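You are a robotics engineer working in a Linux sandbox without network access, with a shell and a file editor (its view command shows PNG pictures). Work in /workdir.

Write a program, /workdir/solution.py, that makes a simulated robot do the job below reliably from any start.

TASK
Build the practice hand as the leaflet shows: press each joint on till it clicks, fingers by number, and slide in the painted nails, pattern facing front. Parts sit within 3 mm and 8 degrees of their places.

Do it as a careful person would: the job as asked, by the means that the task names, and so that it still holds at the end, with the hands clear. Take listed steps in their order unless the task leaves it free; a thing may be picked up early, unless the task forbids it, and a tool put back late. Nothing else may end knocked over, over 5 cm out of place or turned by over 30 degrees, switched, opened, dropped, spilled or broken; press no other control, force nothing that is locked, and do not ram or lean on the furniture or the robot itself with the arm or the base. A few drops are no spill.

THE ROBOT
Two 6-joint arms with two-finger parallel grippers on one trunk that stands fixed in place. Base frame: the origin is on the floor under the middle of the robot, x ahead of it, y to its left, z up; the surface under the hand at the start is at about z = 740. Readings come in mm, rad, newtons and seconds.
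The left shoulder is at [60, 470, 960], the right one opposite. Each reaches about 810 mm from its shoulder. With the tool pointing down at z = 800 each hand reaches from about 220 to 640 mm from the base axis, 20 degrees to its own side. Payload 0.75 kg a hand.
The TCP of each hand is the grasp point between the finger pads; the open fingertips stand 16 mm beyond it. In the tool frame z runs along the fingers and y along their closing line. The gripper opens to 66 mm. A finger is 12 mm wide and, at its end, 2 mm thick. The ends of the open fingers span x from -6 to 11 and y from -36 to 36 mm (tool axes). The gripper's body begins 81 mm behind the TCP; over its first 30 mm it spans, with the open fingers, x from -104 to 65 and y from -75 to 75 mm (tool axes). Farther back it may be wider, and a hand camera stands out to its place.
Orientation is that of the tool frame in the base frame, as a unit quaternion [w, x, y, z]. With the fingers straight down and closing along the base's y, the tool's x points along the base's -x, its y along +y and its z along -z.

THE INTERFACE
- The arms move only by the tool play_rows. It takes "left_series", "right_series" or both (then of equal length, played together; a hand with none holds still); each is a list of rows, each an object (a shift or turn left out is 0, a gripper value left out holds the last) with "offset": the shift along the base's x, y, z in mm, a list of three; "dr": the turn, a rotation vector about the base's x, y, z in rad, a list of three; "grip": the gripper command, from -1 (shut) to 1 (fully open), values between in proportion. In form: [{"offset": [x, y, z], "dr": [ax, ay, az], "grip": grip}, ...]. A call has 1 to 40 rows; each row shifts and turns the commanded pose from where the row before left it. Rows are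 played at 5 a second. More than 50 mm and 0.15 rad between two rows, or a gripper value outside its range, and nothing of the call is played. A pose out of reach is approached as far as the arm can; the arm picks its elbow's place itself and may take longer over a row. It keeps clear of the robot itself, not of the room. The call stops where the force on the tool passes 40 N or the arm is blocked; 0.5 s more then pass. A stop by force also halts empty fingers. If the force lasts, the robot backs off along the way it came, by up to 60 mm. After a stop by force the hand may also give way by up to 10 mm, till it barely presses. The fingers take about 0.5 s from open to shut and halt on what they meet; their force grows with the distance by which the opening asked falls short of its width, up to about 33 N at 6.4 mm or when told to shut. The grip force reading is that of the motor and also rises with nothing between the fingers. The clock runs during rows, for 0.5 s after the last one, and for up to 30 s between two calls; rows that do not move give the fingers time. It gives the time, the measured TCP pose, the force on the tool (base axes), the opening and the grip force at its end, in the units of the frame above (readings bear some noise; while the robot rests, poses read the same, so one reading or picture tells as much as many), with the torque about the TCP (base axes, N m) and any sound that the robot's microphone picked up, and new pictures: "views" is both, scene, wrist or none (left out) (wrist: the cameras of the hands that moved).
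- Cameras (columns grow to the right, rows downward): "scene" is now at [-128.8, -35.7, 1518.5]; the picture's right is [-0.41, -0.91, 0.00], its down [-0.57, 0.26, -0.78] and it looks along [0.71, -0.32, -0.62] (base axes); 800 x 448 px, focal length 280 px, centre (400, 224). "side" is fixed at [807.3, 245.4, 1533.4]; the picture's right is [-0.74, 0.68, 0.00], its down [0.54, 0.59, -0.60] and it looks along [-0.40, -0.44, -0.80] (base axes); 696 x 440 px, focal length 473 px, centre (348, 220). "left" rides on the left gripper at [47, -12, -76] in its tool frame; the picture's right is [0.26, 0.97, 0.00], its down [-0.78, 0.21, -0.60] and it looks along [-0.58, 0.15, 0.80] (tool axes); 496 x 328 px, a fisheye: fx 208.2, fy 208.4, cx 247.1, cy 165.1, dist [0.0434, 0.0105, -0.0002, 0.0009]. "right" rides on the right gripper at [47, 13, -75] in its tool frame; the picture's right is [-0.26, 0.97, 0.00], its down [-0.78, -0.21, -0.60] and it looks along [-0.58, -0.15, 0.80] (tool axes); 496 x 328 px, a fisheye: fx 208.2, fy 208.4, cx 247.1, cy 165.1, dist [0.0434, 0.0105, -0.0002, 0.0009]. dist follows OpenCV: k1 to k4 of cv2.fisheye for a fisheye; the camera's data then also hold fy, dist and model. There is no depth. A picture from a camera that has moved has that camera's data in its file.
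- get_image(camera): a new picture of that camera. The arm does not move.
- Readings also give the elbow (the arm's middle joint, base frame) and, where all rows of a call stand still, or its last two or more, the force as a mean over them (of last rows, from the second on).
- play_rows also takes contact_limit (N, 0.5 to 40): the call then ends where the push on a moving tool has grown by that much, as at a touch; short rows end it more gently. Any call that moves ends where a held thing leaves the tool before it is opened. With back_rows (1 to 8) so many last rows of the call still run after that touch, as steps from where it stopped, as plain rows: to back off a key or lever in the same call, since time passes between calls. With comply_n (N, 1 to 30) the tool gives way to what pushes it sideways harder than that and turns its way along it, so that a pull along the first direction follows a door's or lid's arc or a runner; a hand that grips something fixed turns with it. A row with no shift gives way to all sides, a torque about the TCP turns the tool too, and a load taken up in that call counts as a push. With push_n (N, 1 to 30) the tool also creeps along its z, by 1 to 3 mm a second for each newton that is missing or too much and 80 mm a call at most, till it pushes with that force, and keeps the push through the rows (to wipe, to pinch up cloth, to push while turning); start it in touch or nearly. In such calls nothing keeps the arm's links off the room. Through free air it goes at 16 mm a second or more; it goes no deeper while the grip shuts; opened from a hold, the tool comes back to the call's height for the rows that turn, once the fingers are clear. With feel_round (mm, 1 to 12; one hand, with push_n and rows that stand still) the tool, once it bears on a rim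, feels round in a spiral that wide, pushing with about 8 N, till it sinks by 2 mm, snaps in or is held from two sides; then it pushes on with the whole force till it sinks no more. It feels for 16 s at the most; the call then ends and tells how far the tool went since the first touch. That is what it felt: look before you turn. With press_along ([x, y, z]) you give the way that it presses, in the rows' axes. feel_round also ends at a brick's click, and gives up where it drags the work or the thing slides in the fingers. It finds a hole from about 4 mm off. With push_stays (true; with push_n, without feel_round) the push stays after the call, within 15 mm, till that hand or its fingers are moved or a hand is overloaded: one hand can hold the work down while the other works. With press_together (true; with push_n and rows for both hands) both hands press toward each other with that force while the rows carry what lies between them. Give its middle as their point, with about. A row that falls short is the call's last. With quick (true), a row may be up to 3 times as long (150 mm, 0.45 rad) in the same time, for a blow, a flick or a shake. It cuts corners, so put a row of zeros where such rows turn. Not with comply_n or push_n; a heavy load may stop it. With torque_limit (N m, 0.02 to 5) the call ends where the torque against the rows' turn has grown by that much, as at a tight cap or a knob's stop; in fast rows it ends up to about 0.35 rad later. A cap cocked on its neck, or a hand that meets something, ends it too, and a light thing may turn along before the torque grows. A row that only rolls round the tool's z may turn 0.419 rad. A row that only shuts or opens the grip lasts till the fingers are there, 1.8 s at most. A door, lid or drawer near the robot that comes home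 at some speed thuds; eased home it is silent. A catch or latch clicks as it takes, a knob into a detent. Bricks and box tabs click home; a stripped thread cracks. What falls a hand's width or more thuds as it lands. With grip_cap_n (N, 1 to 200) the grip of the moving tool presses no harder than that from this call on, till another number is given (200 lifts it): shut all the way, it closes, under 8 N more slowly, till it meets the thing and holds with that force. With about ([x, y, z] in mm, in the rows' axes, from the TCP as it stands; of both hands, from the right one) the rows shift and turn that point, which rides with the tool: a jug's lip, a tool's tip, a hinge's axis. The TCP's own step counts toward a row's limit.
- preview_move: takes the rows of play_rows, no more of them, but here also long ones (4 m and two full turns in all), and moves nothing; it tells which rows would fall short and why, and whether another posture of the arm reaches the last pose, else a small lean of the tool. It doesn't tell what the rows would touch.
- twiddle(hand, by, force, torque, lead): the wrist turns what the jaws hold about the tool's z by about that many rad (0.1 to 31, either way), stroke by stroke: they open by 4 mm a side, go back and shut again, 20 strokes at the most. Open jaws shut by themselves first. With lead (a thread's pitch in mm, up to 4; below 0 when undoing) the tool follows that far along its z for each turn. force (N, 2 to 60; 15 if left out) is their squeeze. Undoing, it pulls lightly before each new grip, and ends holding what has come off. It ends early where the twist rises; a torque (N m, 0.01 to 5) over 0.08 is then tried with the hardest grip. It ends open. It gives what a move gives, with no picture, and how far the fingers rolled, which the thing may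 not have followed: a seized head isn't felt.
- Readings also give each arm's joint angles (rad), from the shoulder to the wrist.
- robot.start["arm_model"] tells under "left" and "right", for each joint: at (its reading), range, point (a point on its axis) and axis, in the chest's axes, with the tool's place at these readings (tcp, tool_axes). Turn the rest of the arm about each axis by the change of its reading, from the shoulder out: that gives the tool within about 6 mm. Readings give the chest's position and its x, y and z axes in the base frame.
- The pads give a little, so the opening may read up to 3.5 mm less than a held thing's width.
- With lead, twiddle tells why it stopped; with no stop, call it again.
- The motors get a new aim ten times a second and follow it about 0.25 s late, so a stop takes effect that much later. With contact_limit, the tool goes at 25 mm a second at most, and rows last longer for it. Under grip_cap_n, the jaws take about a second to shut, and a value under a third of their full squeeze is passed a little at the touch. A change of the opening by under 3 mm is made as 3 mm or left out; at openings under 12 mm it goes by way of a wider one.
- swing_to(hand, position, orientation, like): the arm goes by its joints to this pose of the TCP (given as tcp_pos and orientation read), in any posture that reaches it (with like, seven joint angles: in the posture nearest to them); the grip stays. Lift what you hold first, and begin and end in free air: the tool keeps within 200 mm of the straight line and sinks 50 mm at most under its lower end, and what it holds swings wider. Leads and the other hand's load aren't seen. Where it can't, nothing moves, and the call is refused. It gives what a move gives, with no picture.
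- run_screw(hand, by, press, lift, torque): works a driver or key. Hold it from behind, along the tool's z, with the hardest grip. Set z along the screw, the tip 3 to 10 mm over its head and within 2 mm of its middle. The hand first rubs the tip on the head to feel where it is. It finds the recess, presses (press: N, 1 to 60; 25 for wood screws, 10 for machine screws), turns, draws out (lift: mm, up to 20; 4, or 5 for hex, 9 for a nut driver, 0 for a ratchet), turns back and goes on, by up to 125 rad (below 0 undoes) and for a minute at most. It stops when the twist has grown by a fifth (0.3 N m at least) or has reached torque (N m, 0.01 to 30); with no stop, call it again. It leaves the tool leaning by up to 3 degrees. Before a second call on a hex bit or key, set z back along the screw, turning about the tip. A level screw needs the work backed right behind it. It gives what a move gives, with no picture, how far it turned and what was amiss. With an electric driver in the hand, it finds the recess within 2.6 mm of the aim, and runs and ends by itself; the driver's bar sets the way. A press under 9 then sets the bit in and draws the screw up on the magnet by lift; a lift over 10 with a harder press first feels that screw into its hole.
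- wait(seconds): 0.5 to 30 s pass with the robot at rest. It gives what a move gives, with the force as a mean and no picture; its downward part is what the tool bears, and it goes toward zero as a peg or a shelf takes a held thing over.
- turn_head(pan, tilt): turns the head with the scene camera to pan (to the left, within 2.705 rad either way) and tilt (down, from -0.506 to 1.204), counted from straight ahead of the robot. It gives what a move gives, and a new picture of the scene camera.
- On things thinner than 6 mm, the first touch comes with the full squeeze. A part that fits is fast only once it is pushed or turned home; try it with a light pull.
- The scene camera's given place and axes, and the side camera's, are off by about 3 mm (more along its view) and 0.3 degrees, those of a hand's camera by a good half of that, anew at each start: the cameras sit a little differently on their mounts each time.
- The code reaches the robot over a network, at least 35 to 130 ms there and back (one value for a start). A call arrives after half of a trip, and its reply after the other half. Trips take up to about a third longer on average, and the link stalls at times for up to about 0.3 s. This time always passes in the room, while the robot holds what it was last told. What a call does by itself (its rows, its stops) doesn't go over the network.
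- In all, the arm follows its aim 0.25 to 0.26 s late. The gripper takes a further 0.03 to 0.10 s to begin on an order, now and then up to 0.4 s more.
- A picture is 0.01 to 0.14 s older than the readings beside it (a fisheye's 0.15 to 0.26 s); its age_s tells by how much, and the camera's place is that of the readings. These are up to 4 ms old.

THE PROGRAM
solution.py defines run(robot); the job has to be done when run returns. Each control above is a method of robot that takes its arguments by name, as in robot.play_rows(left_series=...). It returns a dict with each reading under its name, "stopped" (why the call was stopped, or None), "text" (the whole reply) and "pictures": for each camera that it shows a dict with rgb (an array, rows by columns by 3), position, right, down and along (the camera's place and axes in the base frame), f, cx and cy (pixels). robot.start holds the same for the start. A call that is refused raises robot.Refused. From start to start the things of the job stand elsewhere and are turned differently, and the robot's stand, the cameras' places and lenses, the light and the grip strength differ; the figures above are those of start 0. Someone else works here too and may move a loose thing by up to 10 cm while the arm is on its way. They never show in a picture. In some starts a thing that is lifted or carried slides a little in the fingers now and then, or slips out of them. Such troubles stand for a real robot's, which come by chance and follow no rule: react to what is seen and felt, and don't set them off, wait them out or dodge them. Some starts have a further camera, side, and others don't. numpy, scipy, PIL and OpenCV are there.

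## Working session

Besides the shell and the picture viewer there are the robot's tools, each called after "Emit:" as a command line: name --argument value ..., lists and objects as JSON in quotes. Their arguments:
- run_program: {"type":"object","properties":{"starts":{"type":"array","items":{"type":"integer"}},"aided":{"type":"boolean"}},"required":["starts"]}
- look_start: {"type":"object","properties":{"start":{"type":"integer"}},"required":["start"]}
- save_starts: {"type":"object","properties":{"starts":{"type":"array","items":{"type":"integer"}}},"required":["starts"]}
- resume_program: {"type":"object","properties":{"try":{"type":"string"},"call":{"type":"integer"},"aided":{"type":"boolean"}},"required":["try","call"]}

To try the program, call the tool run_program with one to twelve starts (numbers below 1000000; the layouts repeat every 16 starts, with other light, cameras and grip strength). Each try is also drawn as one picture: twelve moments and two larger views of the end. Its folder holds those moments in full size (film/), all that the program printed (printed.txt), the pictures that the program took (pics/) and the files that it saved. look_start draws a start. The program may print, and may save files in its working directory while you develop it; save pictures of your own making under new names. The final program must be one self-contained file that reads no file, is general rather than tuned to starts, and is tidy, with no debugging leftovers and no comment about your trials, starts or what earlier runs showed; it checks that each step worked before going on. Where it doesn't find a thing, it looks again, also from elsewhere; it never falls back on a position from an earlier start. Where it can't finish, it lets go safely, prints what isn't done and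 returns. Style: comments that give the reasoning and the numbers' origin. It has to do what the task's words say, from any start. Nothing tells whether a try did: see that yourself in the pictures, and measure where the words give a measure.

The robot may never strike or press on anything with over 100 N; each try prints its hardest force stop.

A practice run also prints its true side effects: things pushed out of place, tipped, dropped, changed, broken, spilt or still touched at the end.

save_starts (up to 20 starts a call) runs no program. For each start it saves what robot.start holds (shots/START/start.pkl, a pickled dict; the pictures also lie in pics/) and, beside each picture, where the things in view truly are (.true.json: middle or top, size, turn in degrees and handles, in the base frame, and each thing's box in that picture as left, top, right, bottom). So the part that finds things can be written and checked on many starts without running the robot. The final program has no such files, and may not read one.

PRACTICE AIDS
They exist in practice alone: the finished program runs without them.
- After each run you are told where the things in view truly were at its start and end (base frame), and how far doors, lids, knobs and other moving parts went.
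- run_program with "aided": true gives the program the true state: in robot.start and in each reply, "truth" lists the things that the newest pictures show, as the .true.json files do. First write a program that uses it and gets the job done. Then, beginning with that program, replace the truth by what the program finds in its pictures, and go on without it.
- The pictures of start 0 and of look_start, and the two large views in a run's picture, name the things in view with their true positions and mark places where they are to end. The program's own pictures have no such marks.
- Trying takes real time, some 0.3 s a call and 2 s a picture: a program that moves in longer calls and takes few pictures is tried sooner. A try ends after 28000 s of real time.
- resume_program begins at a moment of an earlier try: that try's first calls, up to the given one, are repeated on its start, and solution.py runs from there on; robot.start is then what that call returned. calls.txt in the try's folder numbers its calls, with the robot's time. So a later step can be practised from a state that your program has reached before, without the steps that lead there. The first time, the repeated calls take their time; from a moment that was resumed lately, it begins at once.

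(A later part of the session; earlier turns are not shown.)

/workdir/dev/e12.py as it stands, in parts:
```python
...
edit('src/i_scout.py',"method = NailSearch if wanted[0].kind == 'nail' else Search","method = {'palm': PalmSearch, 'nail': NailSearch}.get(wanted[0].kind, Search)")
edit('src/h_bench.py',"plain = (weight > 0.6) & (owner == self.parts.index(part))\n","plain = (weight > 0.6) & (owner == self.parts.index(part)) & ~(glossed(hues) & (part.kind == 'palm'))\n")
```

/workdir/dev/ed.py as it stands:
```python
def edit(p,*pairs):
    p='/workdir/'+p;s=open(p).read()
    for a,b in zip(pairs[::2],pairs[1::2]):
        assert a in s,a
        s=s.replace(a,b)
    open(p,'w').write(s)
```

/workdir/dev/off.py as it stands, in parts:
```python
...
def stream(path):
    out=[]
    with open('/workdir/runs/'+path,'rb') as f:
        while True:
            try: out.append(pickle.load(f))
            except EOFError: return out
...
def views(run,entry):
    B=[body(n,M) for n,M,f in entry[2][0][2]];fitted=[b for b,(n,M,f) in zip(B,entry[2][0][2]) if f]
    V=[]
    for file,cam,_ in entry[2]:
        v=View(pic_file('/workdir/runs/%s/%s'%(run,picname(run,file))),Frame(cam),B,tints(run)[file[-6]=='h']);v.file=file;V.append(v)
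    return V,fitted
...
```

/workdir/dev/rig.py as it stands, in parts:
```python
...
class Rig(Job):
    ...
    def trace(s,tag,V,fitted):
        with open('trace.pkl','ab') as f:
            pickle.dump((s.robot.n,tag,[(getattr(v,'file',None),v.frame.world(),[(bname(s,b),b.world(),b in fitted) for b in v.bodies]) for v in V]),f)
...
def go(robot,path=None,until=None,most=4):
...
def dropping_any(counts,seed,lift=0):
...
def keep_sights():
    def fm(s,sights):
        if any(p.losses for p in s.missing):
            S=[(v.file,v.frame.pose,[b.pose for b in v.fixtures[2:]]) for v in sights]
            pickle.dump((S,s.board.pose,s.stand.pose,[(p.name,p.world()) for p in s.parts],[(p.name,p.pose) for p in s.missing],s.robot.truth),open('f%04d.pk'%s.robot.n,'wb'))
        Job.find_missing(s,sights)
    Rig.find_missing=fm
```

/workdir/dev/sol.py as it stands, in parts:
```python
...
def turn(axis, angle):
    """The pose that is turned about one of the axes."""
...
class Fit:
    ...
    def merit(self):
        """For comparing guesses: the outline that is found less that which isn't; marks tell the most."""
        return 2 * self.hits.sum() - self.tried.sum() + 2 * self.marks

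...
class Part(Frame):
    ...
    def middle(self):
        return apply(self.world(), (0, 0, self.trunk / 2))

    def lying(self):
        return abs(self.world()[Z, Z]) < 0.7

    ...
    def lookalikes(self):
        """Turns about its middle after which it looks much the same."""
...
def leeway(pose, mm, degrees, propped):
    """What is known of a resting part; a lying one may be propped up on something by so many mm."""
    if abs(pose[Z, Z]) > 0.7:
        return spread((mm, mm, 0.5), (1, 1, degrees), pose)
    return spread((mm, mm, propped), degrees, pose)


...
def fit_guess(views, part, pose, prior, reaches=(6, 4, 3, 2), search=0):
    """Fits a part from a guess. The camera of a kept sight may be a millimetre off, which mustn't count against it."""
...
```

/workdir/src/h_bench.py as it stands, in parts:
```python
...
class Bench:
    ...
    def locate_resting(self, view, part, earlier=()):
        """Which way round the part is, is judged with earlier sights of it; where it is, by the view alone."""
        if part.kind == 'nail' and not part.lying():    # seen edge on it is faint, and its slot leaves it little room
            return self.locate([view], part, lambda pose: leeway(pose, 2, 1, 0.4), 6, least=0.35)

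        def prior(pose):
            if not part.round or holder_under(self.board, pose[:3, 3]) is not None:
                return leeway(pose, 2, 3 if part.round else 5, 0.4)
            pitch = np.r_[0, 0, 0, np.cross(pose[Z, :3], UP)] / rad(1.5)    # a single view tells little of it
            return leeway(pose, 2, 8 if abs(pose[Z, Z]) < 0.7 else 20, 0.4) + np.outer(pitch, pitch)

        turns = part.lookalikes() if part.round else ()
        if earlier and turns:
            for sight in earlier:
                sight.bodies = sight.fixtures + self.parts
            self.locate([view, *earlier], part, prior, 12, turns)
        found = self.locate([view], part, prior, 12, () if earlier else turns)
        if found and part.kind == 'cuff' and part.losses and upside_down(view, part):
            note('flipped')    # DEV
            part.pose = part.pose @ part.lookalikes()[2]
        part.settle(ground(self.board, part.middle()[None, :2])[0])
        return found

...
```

```bash
cd /workdir; cut -c1-200 runs/066_start204/notes.txt | head -130
```

```text
[59] ===== cuff t=178
[61]    look r board 99/131 stand 90/117 [-0.8  0.7 -1.  -0.1 -0.1 -0. ] stand [-0.3  0.2 -0. ]
[63]    look r board 86/103 stand 93/128 [-0.3  0.3 -0.3 -0.1 -0.2 -0.2] stand [0.6 0.1 0. ]
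[65]    look r board 75/79 stand 94/142 [-0.4 -0.5  0.1  0.   0.1  0.1] stand [ 0.5 -0.4 -0. ]
[67]    look r board 77/87 stand 104/146 [ 0.1 -0.  -0.4  0.  -0.3  0.1] stand [-0.1 -0.1  0. ]
[67]    spot [534. 108.] cuff 204 0.90
[67] found cuff [538.3 115.6 758.9]
[67] cuff [538.3 115.6 758.9] left 4.0 az12 t38H [-0.  -7.6 17.3]
[70]    look l board 56/69 stand 22/23 [-0.   0.2  0.4  0.1  0.4  0.1] stand [ 0.  -0.2  0. ]
[70]    locate cuff 100/109 [-0.1 -0.1 -0.1  0.  -0.2  0.1]
[70] flipped
[70] replan 0.4 inf [  0.    0.2 -13.  175.6  38.5   2.9]
[70] cuff [538.1 115.8 758.7] left 4.4 az12 t38H [-0.  -7.6  4.4]
[74] reached [ 0.3 -1.   2.1 -0.   0.6  0.1] [-3.3  2.8  2.1]
[75] gripped 56.2 [0.1 0.  2.2]
[77]    look l board 48/54 stand 30/32 [ 0.3  0.9 -0.1  0.1  0.   0.1] stand [0.1 0.  0. ]
[77]    locate cuff 158/167 [-0.1  0.   0.4 -3.2 -2.9  1.2]
[77] in hand [-1.7  0.2  2.3 -3.   3.4 -0.8]
[79]    look l board 39/48 stand 39/48 [-1.2 -0.6 -0.5  0.3  0.4 -0.2] stand [ 0.  -0.1  0. ]
[79]    locate cuff 114/167 [ 0.5  0.4 -1.1  3.9  1.  -1.9]
[82] put [-1.4  0.2 -0.6  0.2 -0.3 -0.7] [-3.3  3.5  3. ] at [335.  -60.  760.6] az-91 t52 lying
[84] cuff [335.  -60.  760.6] right 1.1 az90 t45H [-0.  -3.2 21.1]
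[87]    look r board 10/10 stand 22/22 [-0.3  0.1 -0.2 -0.   0.1 -0. ] stand [ 0.  -0.1  0. ]
[87] gone cuff [335.  -60.  760.6]
[87] TROUBLE the cuff is not where it was
[89] ===== cuff t=249
[91]    look r board 60/66 stand 62/77 [-0.7 -0.2 -0.6  0.   0.   0. ] stand [-0.5  0.6  0. ]
[93]    look r board 105/126 stand 14/14 [-1.3 -0.4  0.2 -0.1 -0.1  0. ] stand [-0.3  0.5  0. ]
[95]    look r board 26/26 stand 53/76 [ 0.2  0.   0.  -0.  -0.   0.1] stand [-0.2  0.1 -0. ]
[98]    look l board 97/109 stand 43/49 [-0.  -0.3  0.   0.  -0.1 -0. ] stand [-0.5  0.4 -0. ]
[98]    spot [ 356. -108.] cuff 157 0.82
[98] found cuff [ 355.3 -107.2  759.8] lying
[98] cuff [ 355.3 -107.2  759.8] left 4.2 az-90 t59 [ 0.   7.  18.2]
[100]    look l board 69/81 stand 8/17 [ 0.2 -0.3 -0.3  0.2  0.2 -0.2] stand [-0.3  0.3 -0. ]
[100]    locate cuff 97/148 [ 0.2 -0.2  1.3 -4.2 -1.4  2.1]
[104] reached [-1.   0.1 -0.8  0.1  0.   0.5] [-4.8  6.1  2.8]
[105] gripped 56.2 [-0.3  1.7  1.5]
[107]    look l board 39/51 stand 16/19 [-0.3  0.2  0.4  0.1  0.1  0. ] stand [-0.2  0.1 -0. ]
[107]    locate cuff 94/171 FAILED [-0.2 -0.7 -1.5 -2.   0.8 -1.7]
[107]    locate cuff 113/166 [ -0.   -3.2  -1.  -11.2  -0.1  -2.6] [-7, -146, -95, -78, -16, -131, -128]
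[107] in hand [-1.2 -0.4  0.9 -1.2 11.2  2.3]
[109]    look l board 24/24 [ 0.2  0.   0.2  0.  -0.  -0. ] stand [-0.2  0.1 -0. ]
[109]    locate cuff 116/167 [-0.2  2.5 -0.7  9.8 -2.8  0.2]
[112] put [ 0.5 -1.4  2.5  0.   0.1 -0.1] [-5.6  6.1  5.3] at [335.   25.  750.8] az-153 t29H
[114] cuff [335.   25.  750.8] right 0.7 az120 t45 [ 3.2 -0.  21.1]
[117]    look r board 37/37 [ 0.1  0.1  0.3 -0.1 -0.   0.2] stand [-0.2  0.1 -0. ]
[117]    locate cuff 88/109 [3.3 4.6 0.1 0.7 0.5 0.7]
[117] flipped
[117] replan 0.0 inf [   2.4    5.   -20.5 -154.9  -90.7   -1.1]
[117] cuff [340.6  24.4 750.9] right 6.9 az119 t30H [-7.   0.   3.5]
[119]    look r board 19/19 stand 9/12 [-0.3  0.4 -0.6  0.2  0.2 -0. ] stand [-0.2  0.1 -0. ]
[119]    locate cuff 70/121 [ 1.7  0.3  0.2  0.1  0.1 -0.6]
[123] reached [ 0.1 -0.5 -0.8 -0.7  0.6  0.7] [2.5 1.9 0.4]
[124] gripped 40.5 [2.8 2.5 2.5]
[126]    look r board 11/11 [ 0.2 -0.   0.1 -0.  -0.   0.1] stand [-0.2  0.1 -0. ]
[126]    locate cuff 128/171 [ 0.3  0.4 -0.1  2.   1.4  3.4]
[126] in hand [ 0.9 -0.2 -0.1  0.1  1.3  3.9]
[128]    look r board 16/16 [-0.3  0.  -0.1 -0.   0.   0. ] stand [-0.2  0.1 -0. ]
[128]    locate cuff 132/169 [-0.  -0.1  1.1  1.8 -2.3 -1.7]
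[131] put [ 0.   3.   1.   0.8 -0.8  0.2] [-3.6 -4.6  4.2] at [390.   25.  750.8] az85 t31H
[133] cuff [390.   25.  750.8] left 4.4 az0 t30H [-0.  -7.   3.5]
[137]    look l board 49/50 stand 47/47 [ 0.4  0.7 -0.1  0.  -0.1 -0.1] stand [-0.  0. -0.]
[137]    locate cuff 91/121 [4.2 1.7 0.5 0.  0.5 0.5]
[141] reached [-1.5  0.6 -2.   0.6  0.4 -0.3] [-5.   6.5  3.7]
[142] gripped 56.2 [-3.4  5.6  2.5]
[144]    look l board 39/39 stand 33/38 [-0.   0.5 -0.  -0.   0.   0.1] stand [ 0. -0. -0.]
[144]    locate cuff 131/173 [-0.   0.6 -0.5  1.6 -0.2 -1.4]
[144] in hand [ 2.1  0.2 -1.7  0.5 -1.2 -1.3]
[146]    look l board 38/47 stand 48/55 [-0.6 -0.1  0.4  0.2  0.1  0. ] stand [ 0.1 -0.1 -0. ]
[146]    locate cuff 102/176 [ 0.2  0.3  0.  -1.9 -1.2  2.3]
[149] put [-0.2 -1.5 -0.1  0.2 -0.1  0.3] [-3.6  3.3  2.5] at [335.  -60.  760.6] az-91 t61 lying
[151] cuff [335.  -60.  760.6] right 1.1 az90 t45H [-0.  -3.2 21.1]
[154]    look r board 10/10 stand 21/21 [ 0.2  0.2  0.  -0.   0.  -0. ] stand [ 0.1 -0.1 -0. ]
[154]    locate cuff 58/77 [ 0.5 -0.1  2.  -2.5 -1.1 -0.2]
[158] reached [-0.1 -0.4  0.5  0.1 -0.4 -0.1] [-3.5 -2.4  2.4]
[159] gripped 56.2 [-2.2 -1.3  1. ]
[161]    look r board 10/10 stand 19/19 [ 0.1  0.1  0.4 -0.  -0.1  0.1] stand [ 0.1 -0.2 -0. ]
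[161]    locate cuff 114/139 [-0.4 -0.7  0.5  2.4  1.3  0.6]
[161] in hand [ 0.7 -0.1 -0.8 -1.4 -2.5  0.5]
[163]    look r board 86/117 stand 87/122 [-0.4  0.1 -0.1 -0.  -0.1 -0. ] stand [-0.4 -0.2 -0. ]
[164] watch az-90 t60 260.0
[166]    look l board 67/84 stand 51/84 [-0.8  1.  -0.2 -0.1 -0.1  0.1] stand [ 0.5 -0.2 -0. ]
[167]    locate cuff 141/162 [-0.   0.3 -0.1  0.  -0.7 -1.7]
[167]    look r board 150/199 stand 130/197 cuff 141/164 [-0.1 -0.4 -0.3  0.1 -0.   0.1] stand [-0.2 -0.2 -0. ]
[167] miss [-0.4 -2.8 -1.3  0.8  0.2  3.1]
[169]    look l board 65/84 stand 51/84 [-0.6  0.5 -0.2  0.  -0.1 -0.1] stand [-0.2 -0.5 -0. ]
[170]    locate cuff 137/163 [-0.   0.  -0.1 -0.2  0.1 -0. ]
[170]    look r board 139/191 stand 130/197 cuff 138/163 [-0.3  0.1  0.1  0.  -0.   0. ] stand [-0.3 -0.5 -0. ]
[170] miss [-0.6  1.7 -0.6 -0.1 -0.2 -0.5]
[176]    look l board 59/74 stand 55/85 [-0.4  0.7 -0.1 -0.1 -0.   0.1] stand [-0.4 -0.6 -0. ]
[177]    locate cuff 143/164 [-0.  -0.   0.  -0.  -0.  -0.1]
[177]    look r board 138/181 stand 138/209 cuff 144/164 [-0.   0.1  0.2 -0.   0.   0.1] stand [-0.4 -0.5 -0. ]
[177] check [ 0.6  0.1  0.9 -1.1  0.9 -0.3]
[178] to 44.6 [ 0.5 -1.3 43.2] [-2.8 -3.4  0.5] owed 0.0
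[179] to 41.2 [ 1.1 -0.9 41.8] [-5.1 -5.8  0.4] owed 0.6
[180] to 39.8 [ 0.1  2.1 42.4] [-7.1 -7.9  4.4] owed 3.2
[181] to 40.4 [-0.2  2.5 42.9] [ 0.8 -0.6  4.2] owed 5.7
[182] to 40.9 [-0.2  2.4 42.8] [3.3 2.  2.8] owed 7.6
[183] to 40.8 [ 0.4  1.7 42.4] [5.4 5.6 3.6] owed 9.2
[184]    look l board 64/75 stand 52/83 [-0.3  0.5 -0.   0.  -0.1 -0. ] stand [-0.9 -0.7  0. ]
[185]    locate cuff 140/163 [ 0.   0.2 -0.1 -0.1 -0.2 -0.5]
[185]    look r board 137/179 stand 143/210 cuff 140/163 [-0.2  0.1 -0.4 -0.   0.  -0.1] stand [-0.6 -0.7  0. ]
[185] held up [ 0.5  1.7 41.9] [-1.7  0.5  0.  -0.7  1.2  0. ]
[188]    look l board 66/84 stand 57/84 [-0.2  0.2 -0.2  0.  -0.   0. ] stand [-1.1 -0.9  0. ]
[189]    locate cuff 141/165 [ 0.   0.1 -0.1  0.2 -0.1 -0.1]
[189]    look r board 136/186 stand 136/201 cuff 139/169 [-0.2 -0.   0.3 -0.  -0.1 -0. ] stand [-0.6 -0.6  0. ]
[189] miss [-0.5 -1.  -0.6 -0.1  0.5 -0.3]
[195]    look l board 62/77 stand 58/84 [-0.   0.2 -0.   0.1  0.1 -0. ] stand [-1.6 -0.9  0. ]
[196]    locate cuff 136/164 [ 0.  -0.   0.  -0.1 -0.1 -0.2]
[196]    look r board 141/182 stand 141/208 cuff 136/164 [ 0.3  0.4  0.1  0.1  0.  -0. ] stand [-1.2 -0.8  0. ]
[196] check [ 0.5  0.1  0.1 -1.6  1.8  0.2]
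[197] to 45.4 [ 0.9 -0.  42.9] [0.3 1.5 1.9] owed 0.0
[198] to 40.9 [ 1.1 -0.  41.7] [-5.1 -6.3  0.9] owed 0.8
[199] to 39.7 [ 0.8  1.  41.7] [-7.4 -9.1  4.7] owed 2.8
[200] to 39.7 [ 0.6  1.6 41.8] [-7.2 -8.2  6.3] owed 4.9
[201] to 39.8 [ 0.3  2.5 42.1] [-0.4 -0.3  9.8] owed 7.2
[202] to 40.1 [ 0.3  2.5 42.1] [1.5 0.9 9.8] owed 9.2
[203]    look l board 59/74 stand 55/82 [-0.2  0.3  0.2 -0.1 -0.1  0. ] stand [-1.9 -0.7  0. ]
[204]    locate cuff 142/164 [ 0.1 -0.1  0.  -0.3 -0.   0.5]
[204]    look r board 129/178 stand 141/210 cuff 143/164 [-0.1  0.2  0.3 -0.1 -0.1 -0.1] stand [-1.4 -0.7  0. ]
[204] held up [ 0.5  2.2 42.5] [-2.2  0.5  0.  -1.2  2.5  0.2]
[207]    look l board 65/84 stand 54/83 [-0.1  0.1 -0.2 -0.  -0.  -0. ] stand [-2.4 -0.9  0. ]
[208]    locate cuff 144/164 [-0.   0.2 -0.1 -0.  -0.1 -0.4]
[208]    look r board 138/192 stand 131/200 cuff 143/164 [-0.5  0.5 -0.7 -0.  -0.  -0. ] stand [-1.6 -0.6  0. ]
[208] miss [-1.3 -1.7 -0.2 -0.3  0.1  0.3]
[220]    look l board 65/78 stand 53/83 [-0.2  0.2  0.1  0.   0.  -0.1] stand [-2.4 -1.   0. ]
[221]    locate cuff 140/164 [ 0.  -0.1  0.  -0.1  0.   0.2]
[221]    look r board 137/184 stand 137/207 cuff 139/164 [-0.   0.2  0.4  0.  -0.  -0.1] stand [-1.8 -0.9  0. ]
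[221] check [ 0.6 -0.3 -0.7 -1.9  1.5  0.2]
[222] to 46.2 [ 0.6 -1.6 45.7] [1.1 1.2 0.9] owed 0.0
```

```bash
cd /workdir; cut -c1-200 runs/066_start204/notes.txt | grep "=====\|TROUBLE\|flipped\|found\|\] cuff\|put \|spot" | sed -n '22,70p'; cd dev; cat > t136.py <<'E'
from off import *
run='066_start204'
last=None
for n,k,kw,r in stream(run+'/calls.pkl'):
    for t in r.get('truth') or []:
        if 'cuff' in t['name']:
            s=(t['centre'],t['yaw'],t['tilt'])
            if n<170 or n%100<8: print(n,s)
for e in stream(run+'/trace.pkl'):
    if e[1]=='locate' and e[0]<170:
        M=[M for n,M,f in e[2][0][2] if n=='cuff'][0];print(e[0],'model y',M[:3,1].round(2),'z',M[:3,2].round(2))
E
python t136.py; python off.py 066_start204 70 100 107 109 117 119 126 128 137 144 146 154 161 -t locate -z 70 -s 2.2 -c 5
```

```text
[271] TROUBLE the cuff does not line up
[273] ===== cuff t=575
[377] TROUBLE the cuff does not line up
[379] ===== cuff t=729
[385] put [ 0.6  0.7  0.1 -0.5 -0.  -0.4] [-3.  -6.9  3.1] at [390.   25.  750.8] az-1 t43
[387] cuff [390.   25.  750.8] right 0.8 az89 t45 [ 3.2 -0.  21.1]
[507] TROUBLE the cuff does not line up
[509] ===== cuff t=924
[615] TROUBLE the cuff does not line up
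[617] ===== cuff t=1080
[623] put [ 0.9  1.1  0.5 -0.   0.4 -0.4] [-2.7 -3.4  3.3] at [335.  -60.  750.8] az105 t46
[625] cuff [335.  -60.  750.8] right 0.7 az104 t45 [ 3.2 -0.  21.1]
[767] TROUBLE the cuff does not line up
[769] ===== cuff t=1308
[888] TROUBLE the cuff does not line up
[890] ===== cuff t=1482
[896] put [-0.2  0.5 -0.3  0.2  0.1 -0.7] [-3.  -3.7  3.7] at [335.  -60.  750.8] az105 t46
[898] cuff [335.  -60.  750.8] right 0.8 az104 t45 [ 3.2 -0.  21.1]
[1028] TROUBLE the cuff does not line up
[1030] ===== cuff t=1688
[1144] TROUBLE the cuff does not line up
[1146] ===== cuff t=1852
60 ([545.0, 118.0, 759.0], 103.0, 180)
61 ([545.0, 118.0, 759.0], 103.0, 180)
62 ([545.0, 118.0, 759.0], 103.0, 180)
63 ([545.0, 118.0, 759.0], 103.0, 180)
64 ([545.0, 118.0, 759.0], 103.0, 180)
65 ([545.0, 118.0, 759.0], 103.0, 180)
66 ([545.0, 118.0, 759.0], 103.0, 180)
67 ([545.0, 118.0, 759.0], 103.0, 180)
68 ([545.0, 118.0, 759.0], 103.0, 180)
69 ([545.0, 118.0, 759.0], 103.0, 180)
70 ([545.0, 118.0, 759.0], 103.0, 180)
71 ([545.0, 118.0, 759.0], 103.0, 180)
72 ([545.0, 118.0, 759.0], 103.0, 180)
73 ([545.0, 118.0, 759.0], 103.0, 180)
74 ([545.0, 118.0, 759.0], 103.0, 180)
75 ([545.0, 116.0, 759.0], 103.0, 180)
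76 ([543.0, 118.0, 775.0], 103.0, 179)
77 ([543.0, 118.0, 776.0], 103.0, 179)
78 ([340.0, -57.0, 785.0], 179.0, 89)
79 ([340.0, -57.0, 785.0], 179.0, 89)
80 ([344.0, -58.0, 774.0], 179.0, 90)
81 ([340.0, -58.0, 765.0], 179.0, 90)
82 ([340.0, -58.0, 761.0], 178.0, 90)
83 ([340.0, -58.0, 761.0], 178.0, 90)
84 ([340.0, -58.0, 761.0], 178.0, 90)
85 ([340.0, -58.0, 761.0], 178.0, 90)
86 ([362.0, -105.0, 761.0], 179.0, 90)
87 ([362.0, -105.0, 761.0], 179.0, 90)
88 ([362.0, -105.0, 761.0], 179.0, 90)
89 ([362.0, -105.0, 761.0], 179.0, 90)
90 ([362.0, -105.0, 761.0], 179.0, 90)
91 ([362.0, -105.0, 761.0], 179.0, 90)
92 ([362.0, -105.0, 761.0], 179.0, 90)
93 ([362.0, -105.0, 761.0], 179.0, 90)
94 ([362.0, -105.0, 761.0], 179.0, 90)
95 ([362.0, -105.0, 761.0], 179.0, 90)
96 ([362.0, -105.0, 761.0], 179.0, 90)
97 ([362.0, -105.0, 761.0], 179.0, 90)
98 ([362.0, -105.0, 761.0], 179.0, 90)
99 ([362.0, -105.0, 761.0], 179.0, 90)
100 ([362.0, -105.0, 761.0], 179.0, 90)
101 ([362.0, -105.0, 761.0], 179.0, 90)
102 ([362.0, -105.0, 761.0], 179.0, 90)
103 ([362.0, -105.0, 761.0], 179.0, 90)
104 ([362.0, -105.0, 761.0], 179.0, 90)
105 ([362.0, -106.0, 761.0], 179.0, 90)
106 ([360.0, -105.0, 779.0], 179.0, 90)
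107 ([360.0, -105.0, 779.0], 179.0, 90)
108 ([348.0, 24.0, 780.0], -60.0, 162)
109 ([348.0, 24.0, 779.0], -60.0, 162)
110 ([340.0, 28.0, 759.0], -60.0, 172)
111 ([342.0, 28.0, 754.0], -59.0, 172)
112 ([343.0, 25.0, 754.0], -60.0, 173)
113 ([347.0, 27.0, 751.0], -61.0, 180)
114 ([347.0, 27.0, 751.0], -61.0, 180)
115 ([347.0, 27.0, 751.0], -61.0, 180)
116 ([347.0, 27.0, 751.0], -61.0, 180)
117 ([347.0, 27.0, 751.0], -61.0, 180)
118 ([347.0, 27.0, 751.0], -61.0, 180)
119 ([347.0, 27.0, 751.0], -61.0, 180)
120 ([347.0, 27.0, 751.0], -61.0, 180)
121 ([347.0, 27.0, 751.0], -60.0, 180)
122 ([347.0, 27.0, 751.0], -60.0, 180)
123 ([347.0, 27.0, 751.0], -60.0, 180)
124 ([347.0, 28.0, 751.0], -60.0, 180)
125 ([346.0, 26.0, 768.0], -61.0, 180)
126 ([346.0, 26.0, 768.0], -61.0, 180)
127 ([399.0, 27.0, 771.0], -89.0, 176)
128 ([399.0, 27.0, 771.0], -89.0, 176)
129 ([397.0, 26.0, 764.0], -91.0, 176)
130 ([397.0, 28.0, 760.0], -91.0, 174)
131 ([397.0, 30.0, 753.0], -90.0, 175)
132 ([398.0, 31.0, 751.0], -91.0, 180)
133 ([398.0, 31.0, 751.0], -91.0, 180)
134 ([398.0, 31.0, 751.0], -91.0, 180)
135 ([398.0, 31.0, 751.0], -91.0, 180)
136 ([398.0, 31.0, 751.0], -91.0, 180)
137 ([398.0, 31.0, 751.0], -91.0, 180)
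138 ([398.0, 31.0, 751.0], -91.0, 180)
139 ([398.0, 31.0, 751.0], -91.0, 180)
140 ([398.0, 31.0, 751.0], -91.0, 180)
141 ([398.0, 31.0, 751.0], -91.0, 180)
142 ([399.0, 31.0, 751.0], -91.0, 180)
143 ([399.0, 33.0, 769.0], -91.0, 179)
144 ([399.0, 33.0, 769.0], -91.0, 179)
145 ([342.0, -61.0, 785.0], 3.0, 94)
146 ([342.0, -60.0, 785.0], 3.0, 94)
147 ([342.0, -56.0, 772.0], 0.0, 90)
148 ([341.0, -59.0, 764.0], 0.0, 90)
149 ([342.0, -60.0, 761.0], 0.0, 90)
150 ([342.0, -60.0, 761.0], 0.0, 90)
151 ([342.0, -60.0, 761.0], 0.0, 90)
152 ([342.0, -60.0, 761.0], 0.0, 90)
153 ([342.0, -60.0, 761.0], 0.0, 90)
154 ([342.0, -60.0, 761.0], 0.0, 90)
155 ([342.0, -60.0, 761.0], 0.0, 90)
156 ([342.0, -60.0, 761.0], 0.0, 90)
157 ([342.0, -60.0, 761.0], 0.0, 90)
158 ([342.0, -60.0, 761.0], 0.0, 90)
159 ([342.0, -60.0, 761.0], 0.0, 90)
160 ([344.0, -58.0, 782.0], 0.0, 90)
161 ([344.0, -59.0, 782.0], 0.0, 90)
162 ([543.0, -49.0, 829.0], 90.0, 3)
163 ([543.0, -49.0, 829.0], 90.0, 3)
164 ([545.0, -45.0, 835.0], 89.0, 0)
165 ([545.0, -45.0, 836.0], 89.0, 0)
166 ([545.0, -45.0, 836.0], 89.0, 0)
167 ([545.0, -45.0, 836.0], 89.0, 0)
168 ([545.0, -49.0, 835.0], 93.0, 1)
169 ([545.0, -49.0, 835.0], 93.0, 1)
200 ([545.0, -49.0, 819.0], 92.0, 2)
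201 ([546.0, -48.0, 819.0], 92.0, 3)
202 ([546.0, -48.0, 819.0], 92.0, 3)
203 ([546.0, -48.0, 819.0], 92.0, 3)
204 ([546.0, -48.0, 819.0], 92.0, 3)
205 ([546.0, -48.0, 819.0], 93.0, 2)
206 ([546.0, -48.0, 834.0], 92.0, 1)
207 ([546.0, -48.0, 834.0], 92.0, 1)
300 ([545.0, -48.0, 831.0], 92.0, 1)
301 ([546.0, -48.0, 830.0], 92.0, 1)
302 ([544.0, -48.0, 827.0], 92.0, 1)
303 ([544.0, -48.0, 825.0], 93.0, 1)
304 ([545.0, -47.0, 825.0], 93.0, 1)
305 ([544.0, -48.0, 823.0], 92.0, 1)
306 ([544.0, -49.0, 823.0], 92.0, 1)
307 ([544.0, -49.0, 823.0], 92.0, 1)
400 ([545.0, -43.0, 835.0], 89.0, 1)
401 ([545.0, -44.0, 835.0], 89.0, 1)
402 ([545.0, -44.0, 835.0], 89.0, 1)
403 ([546.0, -47.0, 833.0], 89.0, 1)
404 ([547.0, -47.0, 831.0], 89.0, 1)
405 ([545.0, -47.0, 827.0], 89.0, 1)
406 ([545.0, -46.0, 826.0], 89.0, 1)
407 ([545.0, -47.0, 824.0], 89.0, 1)
500 ([546.0, -47.0, 819.0], 88.0, 1)
501 ([546.0, -47.0, 819.0], 88.0, 1)
502 ([545.0, -47.0, 818.0], 88.0, 1)
503 ([545.0, -47.0, 818.0], 87.0, 1)
504 ([545.0, -47.0, 818.0], 87.0, 1)
505 ([545.0, -47.0, 818.0], 87.0, 1)
506 ([543.0, -47.0, 818.0], 88.0, 0)
507 ([545.0, -46.0, 832.0], 88.0, 0)
600 ([543.0, -46.0, 823.0], 88.0, 1)
601 ([545.0, -46.0, 823.0], 88.0, 0)
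602 ([545.0, -46.0, 823.0], 88.0, 0)
603 ([545.0, -46.0, 823.0], 88.0, 1)
604 ([544.0, -44.0, 822.0], 88.0, 1)
605 ([545.0, -47.0, 820.0], 88.0, 1)
606 ([545.0, -46.0, 819.0], 88.0, 1)
607 ([545.0, -46.0, 819.0], 88.0, 1)
700 ([544.0, -46.0, 823.0], 87.0, 0)
701 ([548.0, -45.0, 842.0], 88.0, 1)
702 ([546.0, -45.0, 834.0], 87.0, 1)
703 ([546.0, -47.0, 831.0], 87.0, 0)
704 ([547.0, -47.0, 827.0], 87.0, 0)
705 ([546.0, -45.0, 827.0], 87.0, 0)
706 ([544.0, -47.0, 822.0], 88.0, 0)
707 ([544.0, -47.0, 822.0], 87.0, 0)
800 ([545.0, -47.0, 833.0], 87.0, 1)
801 ([545.0, -46.0, 832.0], 87.0, 1)
802 ([544.0, -48.0, 826.0], 87.0, 1)
803 ([545.0, -47.0, 827.0], 87.0, 1)
804 ([544.0, -47.0, 823.0], 87.0, 1)
805 ([544.0, -47.0, 823.0], 87.0, 1)
806 ([544.0, -47.0, 823.0], 87.0, 1)
807 ([544.0, -46.0, 821.0], 87.0, 1)
900 ([342.0, -56.0, 751.0], 104.0, 0)
901 ([342.0, -56.0, 751.0], 104.0, 0)
902 ([342.0, -56.0, 751.0], 104.0, 0)
903 ([342.0, -56.0, 751.0], 104.0, 0)
904 ([342.0, -56.0, 751.0], 104.0, 0)
905 ([342.0, -56.0, 751.0], 104.0, 0)
906 ([342.0, -55.0, 751.0], 104.0, 0)
907 ([342.0, -56.0, 771.0], 104.0, 0)
1000 ([549.0, -44.0, 832.0], 87.0, 1)
1001 ([548.0, -44.0, 832.0], 87.0, 1)
1002 ([545.0, -43.0, 833.0], 90.0, 0)
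1003 ([545.0, -43.0, 833.0], 90.0, 0)
1004 ([545.0, -43.0, 833.0], 90.0, 0)
1005 ([546.0, -44.0, 830.0], 90.0, 0)
1006 ([547.0, -45.0, 828.0], 91.0, 0)
1007 ([547.0, -43.0, 828.0], 90.0, 0)
1100 ([546.0, -45.0, 818.0], 88.0, 1)
1101 ([546.0, -45.0, 818.0], 88.0, 1)
1102 ([545.0, -45.0, 819.0], 88.0, 1)
1103 ([549.0, -43.0, 839.0], 90.0, 1)
1104 ([549.0, -43.0, 839.0], 90.0, 1)
1105 ([549.0, -43.0, 840.0], 90.0, 1)
1106 ([544.0, -46.0, 830.0], 89.0, 0)
1107 ([544.0, -46.0, 830.0], 89.0, 0)
70 model y [0.98 0.21 0.02] z [-0.02 -0.    1.  ]
77 model y [0.98 0.2  0.06] z [ 0.07 -0.02 -1.  ]
79 model y [-0.05 -0.02 -1.  ] z [ 0.01 -1.    0.02]
100 model y [ 0.02 -0.09  1.  ] z [0.04 1.   0.09]
107 model y [ 0.   -0.13  0.99] z [0.02 0.99 0.13]
107 model y [-0.02 -0.29  0.96] z [0.04 0.96 0.29]
109 model y [0.86 0.47 0.2 ] z [-0.19 -0.07  0.98]
117 model y [0.86 0.51 0.01] z [-0.01 -0.01  1.  ]
119 model y [0.85 0.52 0.01] z [ 0.    0.01 -1.  ]
126 model y [ 0.88  0.47 -0.05] z [-0.05 -0.   -1.  ]
128 model y [ 1.    0.03 -0.02] z [-0.02 -0.05 -1.  ]
137 model y [ 1.   -0.01 -0.  ] z [-0.    0.01 -1.  ]
144 model y [ 1.    0.02 -0.03] z [-0.03  0.02 -1.  ]
146 model y [ 0.02  0.08 -1.  ] z [ 0.05 -1.   -0.08]
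154 model y [-0.    0.04 -1.  ] z [ 0.02 -1.   -0.04]
161 model y [ 0.01  0.   -1.  ] z [-0. -1. -0.]
167 model y [ 1.   -0.03  0.  ] z [-0.    0.01  1.  ]
```

View /workdir/v/a.png

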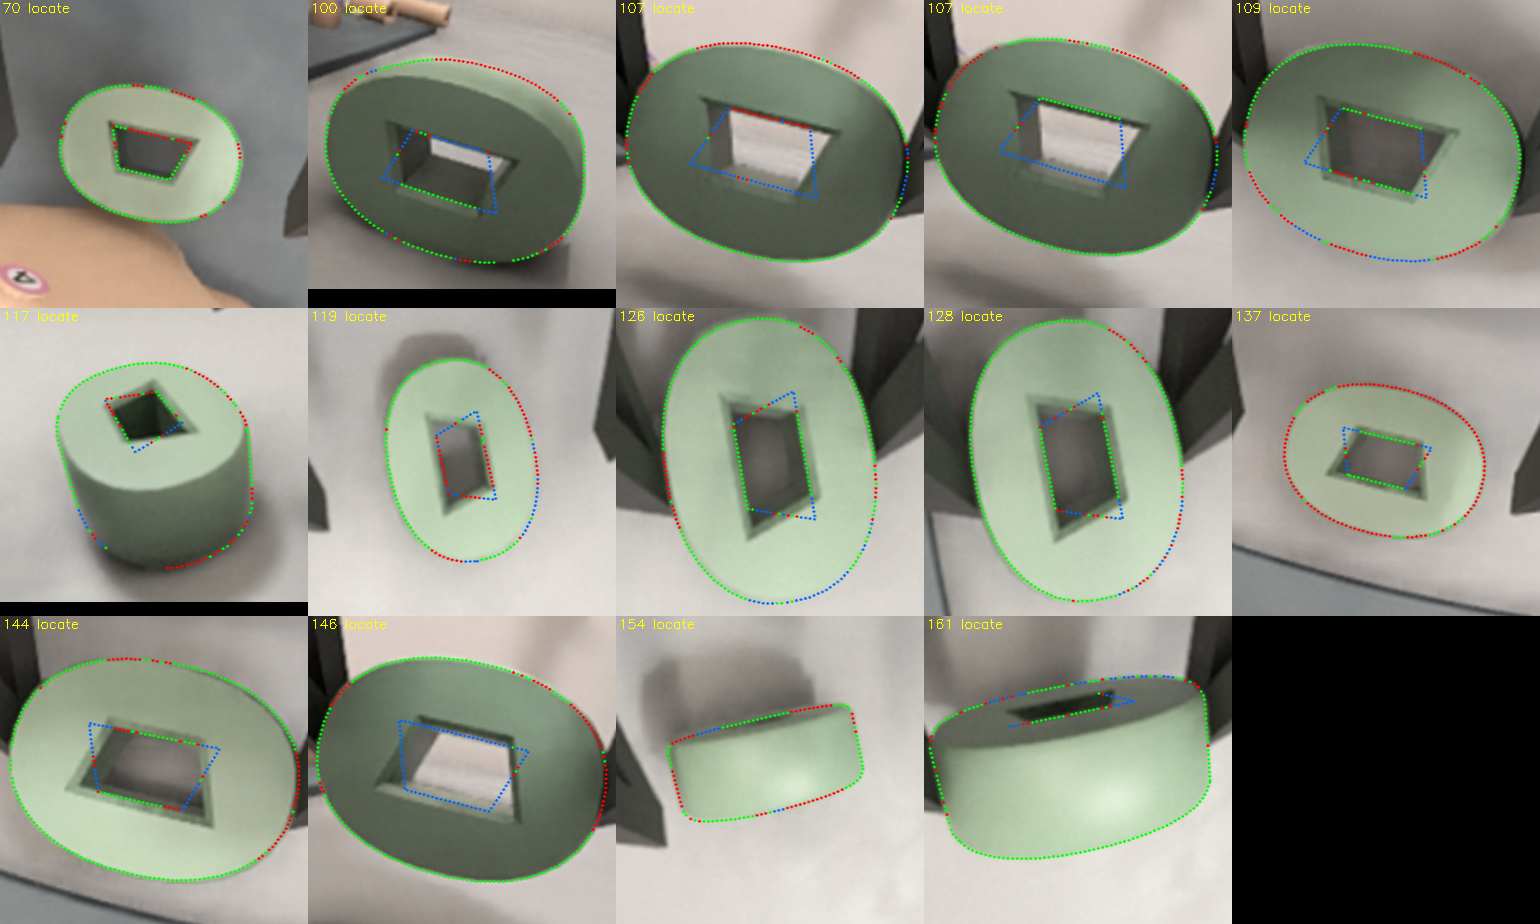

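```bash
cd /workdir/dev; cat > t137.py <<'E'
from off import *
import glob
def merits(V,c):
    p0=c.pose;out=[]
    for some in (np.eye(4),c.lookalikes()[0]):
        f=fit_guess(V,c,p0@some,leeway(p0@some,2,5,.4),search=12);out.append((f.merit(),f.tried.sum(),f.marks))
    c.pose=p0
    return out
for run in ['066_start204','063_start204','063_start203','063_start205','063_start202']+[r.split('/')[-1] for r in sorted(glob.glob('/workdir/runs/06[01]_*'))]:
    out=[]
    for e in stream(run+'/trace.pkl'):
        if e[1]=='locate' and len(e[2])==1 and any(n=='cuff' and f for n,M,f in e[2][0][2]):
            V,F=views(run,e);c=F[0]
            if c.middle()[2]>763 and not c.lying() or c.middle()[2]>771: continue
            (a,t,m),(b,_,m2)=merits(V,c);out.append('%d:%+d/%d(%+d)'%(e[0],b-a,12+.2*t,m2-m))
    print(run,*out)
E
python t137.py
```

```text
066_start204 70:-72/33(-24) 100:+102/41(+33) 117:+15/34(+8) 119:+40/36(+14) 137:+76/36(+24) 154:+18/25(+0) 389:+69/33(+28) 628:+103/34(+30) 901:+83/33(+28)
063_start204 47:-72/34(-27) 70:-84/37(-28) 101:-26/32(-12) 123:-18/34(-6)
063_start203 47:-77/38(-24) 106:-62/40(-22) 123:-85/38(-25) 145:-79/38(-25)
063_start205 46:-105/37(-35) 79:-94/36(-33) 99:-76/40(-26) 119:-72/40(-23)
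063_start202 46:-97/38(-32) 64:-92/35(-31) 86:-112/36(-32) 106:-87/39(-26)
060_start28 47:-68/35(-26)
060_start30 46:-91/37(-31) 63:-80/35(-29)
060_start31 46:-114/37(-38) 64:-82/36(-28)
060_start36 46:-116/38(-38) 64:-86/36(-30)
061_start46 46:-87/38(-27) 63:-87/36(-29)
061_start47 46:-96/37(-33) 64:-111/36(-35)
061_start48 47:-90/37(-30) 69:-110/36(-36)
061_start55 46:-100/37(-34) 64:-91/37(-31)
061_start61 46:-96/38(-32) 65:-85/36(-31)
061_start74 46:-95/37(-32) 64:-79/35(-28)
```

```bash
cd /workdir; python - <<'E'
import sys;sys.path.insert(0,'dev')
from ed import edit
edit('src/h_bench.py','''        turns = part.lookalikes() if part.round else ()
        if earlier and turns:''','''        turns = part.lookalikes() if part.round else [turn(Z, np.pi)] * (part.kind == 'cuff')    # only its hole tells
        if earlier and turns:''')
E
python dev/build.py; sed -n '88,91p' runs/066_start204/calls.txt; ls runs/066_start204/*.pkl | head -5;  cat > solution.py <<'E'
import sys; sys.path.insert(0,'/workdir/dev')
from rig import *
def run(robot):
    keep_sights()
    go(robot,'066_start204/s0089.pkl',most={'cuff':3,'palm':8},until='palm')
E
```

```text
88 249.0 s play_rows
89 250.2 s play_rows
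90 254.8 s play_rows
91 255.6 s play_rows
runs/066_start204/calls.pkl
runs/066_start204/s0059.pkl
runs/066_start204/s0089.pkl
runs/066_start204/s0273.pkl
runs/066_start204/s0379.pkl
```

Emit:
resume_program --try "066_start204" --call 89 --aided true

```text
start 204: the program ran to its end; ended at 344 s after 47 calls; force stops 0; side effects: none; picture: runs/067_start204/film.png
truly, at the start (base frame, mm): wrist cuff middle [512.0, 74.0, 759.0], turned -131.0 degrees; painted nail middle [605.0, -238.0, 769.0], turned -90.0 degrees; painted nail middle [605.0, -318.0, 769.0], turned -90.0 degrees; painted nail middle [605.0, -198.0, 769.0], turned -90.0 degrees; painted nail middle [605.0, -158.0, 769.0], turned -90.0 degrees; painted nail middle [605.0, -278.0, 769.0], turned -90.0 degrees; practice palm middle [588.0, 138.0, 795.0], turned -90.0 degrees; practice thumb middle [475.0, -293.0, 756.0], turned 84.0 degrees; practice fingertip middle [636.0, -182.0, 757.0], turned -111.0 degrees; practice finger middle [475.0, -158.0, 774.0], turned -90.0 degrees; practice fingertip middle [538.0, -198.0, 766.0], turned -90.0 degrees; practice finger middle [461.0, -338.0, 756.0], turned 89.0 degrees; practice fingertip middle [550.0, -231.0, 757.0], turned -128.0 degrees; practice finger middle [475.0, -198.0, 776.0], turned -90.0 degrees; practice fingertip middle [616.0, -347.0, 757.0], turned 96.0 degrees; practice finger middle [475.0, -238.0, 770.0], turned -90.0 degrees
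truly, at the end (base frame, mm): wrist cuff middle [543.0, -49.0, 777.0], turned -90.0 degrees; painted nail middle [605.0, -238.0, 769.0], turned -90.0 degrees; painted nail middle [605.0, -318.0, 769.0], turned -90.0 degrees; painted nail middle [605.0, -198.0, 769.0], turned -90.0 degrees; painted nail middle [605.0, -158.0, 769.0], turned -90.0 degrees; painted nail middle [605.0, -278.0, 769.0], turned -90.0 degrees; practice palm middle [588.0, 138.0, 795.0], turned -90.0 degrees; practice thumb middle [475.0, -293.0, 756.0], turned 84.0 degrees; practice fingertip middle [636.0, -182.0, 757.0], turned -111.0 degrees; practice finger middle [475.0, -158.0, 774.0], turned -90.0 degrees; practice fingertip middle [538.0, -198.0, 766.0], turned -90.0 degrees; practice finger middle [461.0, -338.0, 756.0], turned 89.0 degrees; practice fingertip middle [550.0, -231.0, 757.0], turned -128.0 degrees; practice finger middle [475.0, -198.0, 776.0], turned -90.0 degrees; practice fingertip middle [616.0, -347.0, 757.0], turned 96.0 degrees; practice finger middle [475.0, -238.0, 770.0], turned -90.0 degrees
stopped early
calls 136 real 120 s cpu 4
```

```bash
cd /workdir; cp -r src dev/src_v10; cat > solution.py <<'E'
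import sys; sys.path.insert(0,'/workdir/dev')
from rig import go,dropping_any,keep_sights
import numpy as np
def run(robot):
    seed=int(abs(np.sum(robot.start['pictures']['scene']['rgb'].astype(int))))
    keep_sights();dropping_any({'palm':3},seed)
    go(robot,most={'cuff':3,'palm':10},until='finger 1')
E
```

```text
(no output)
```

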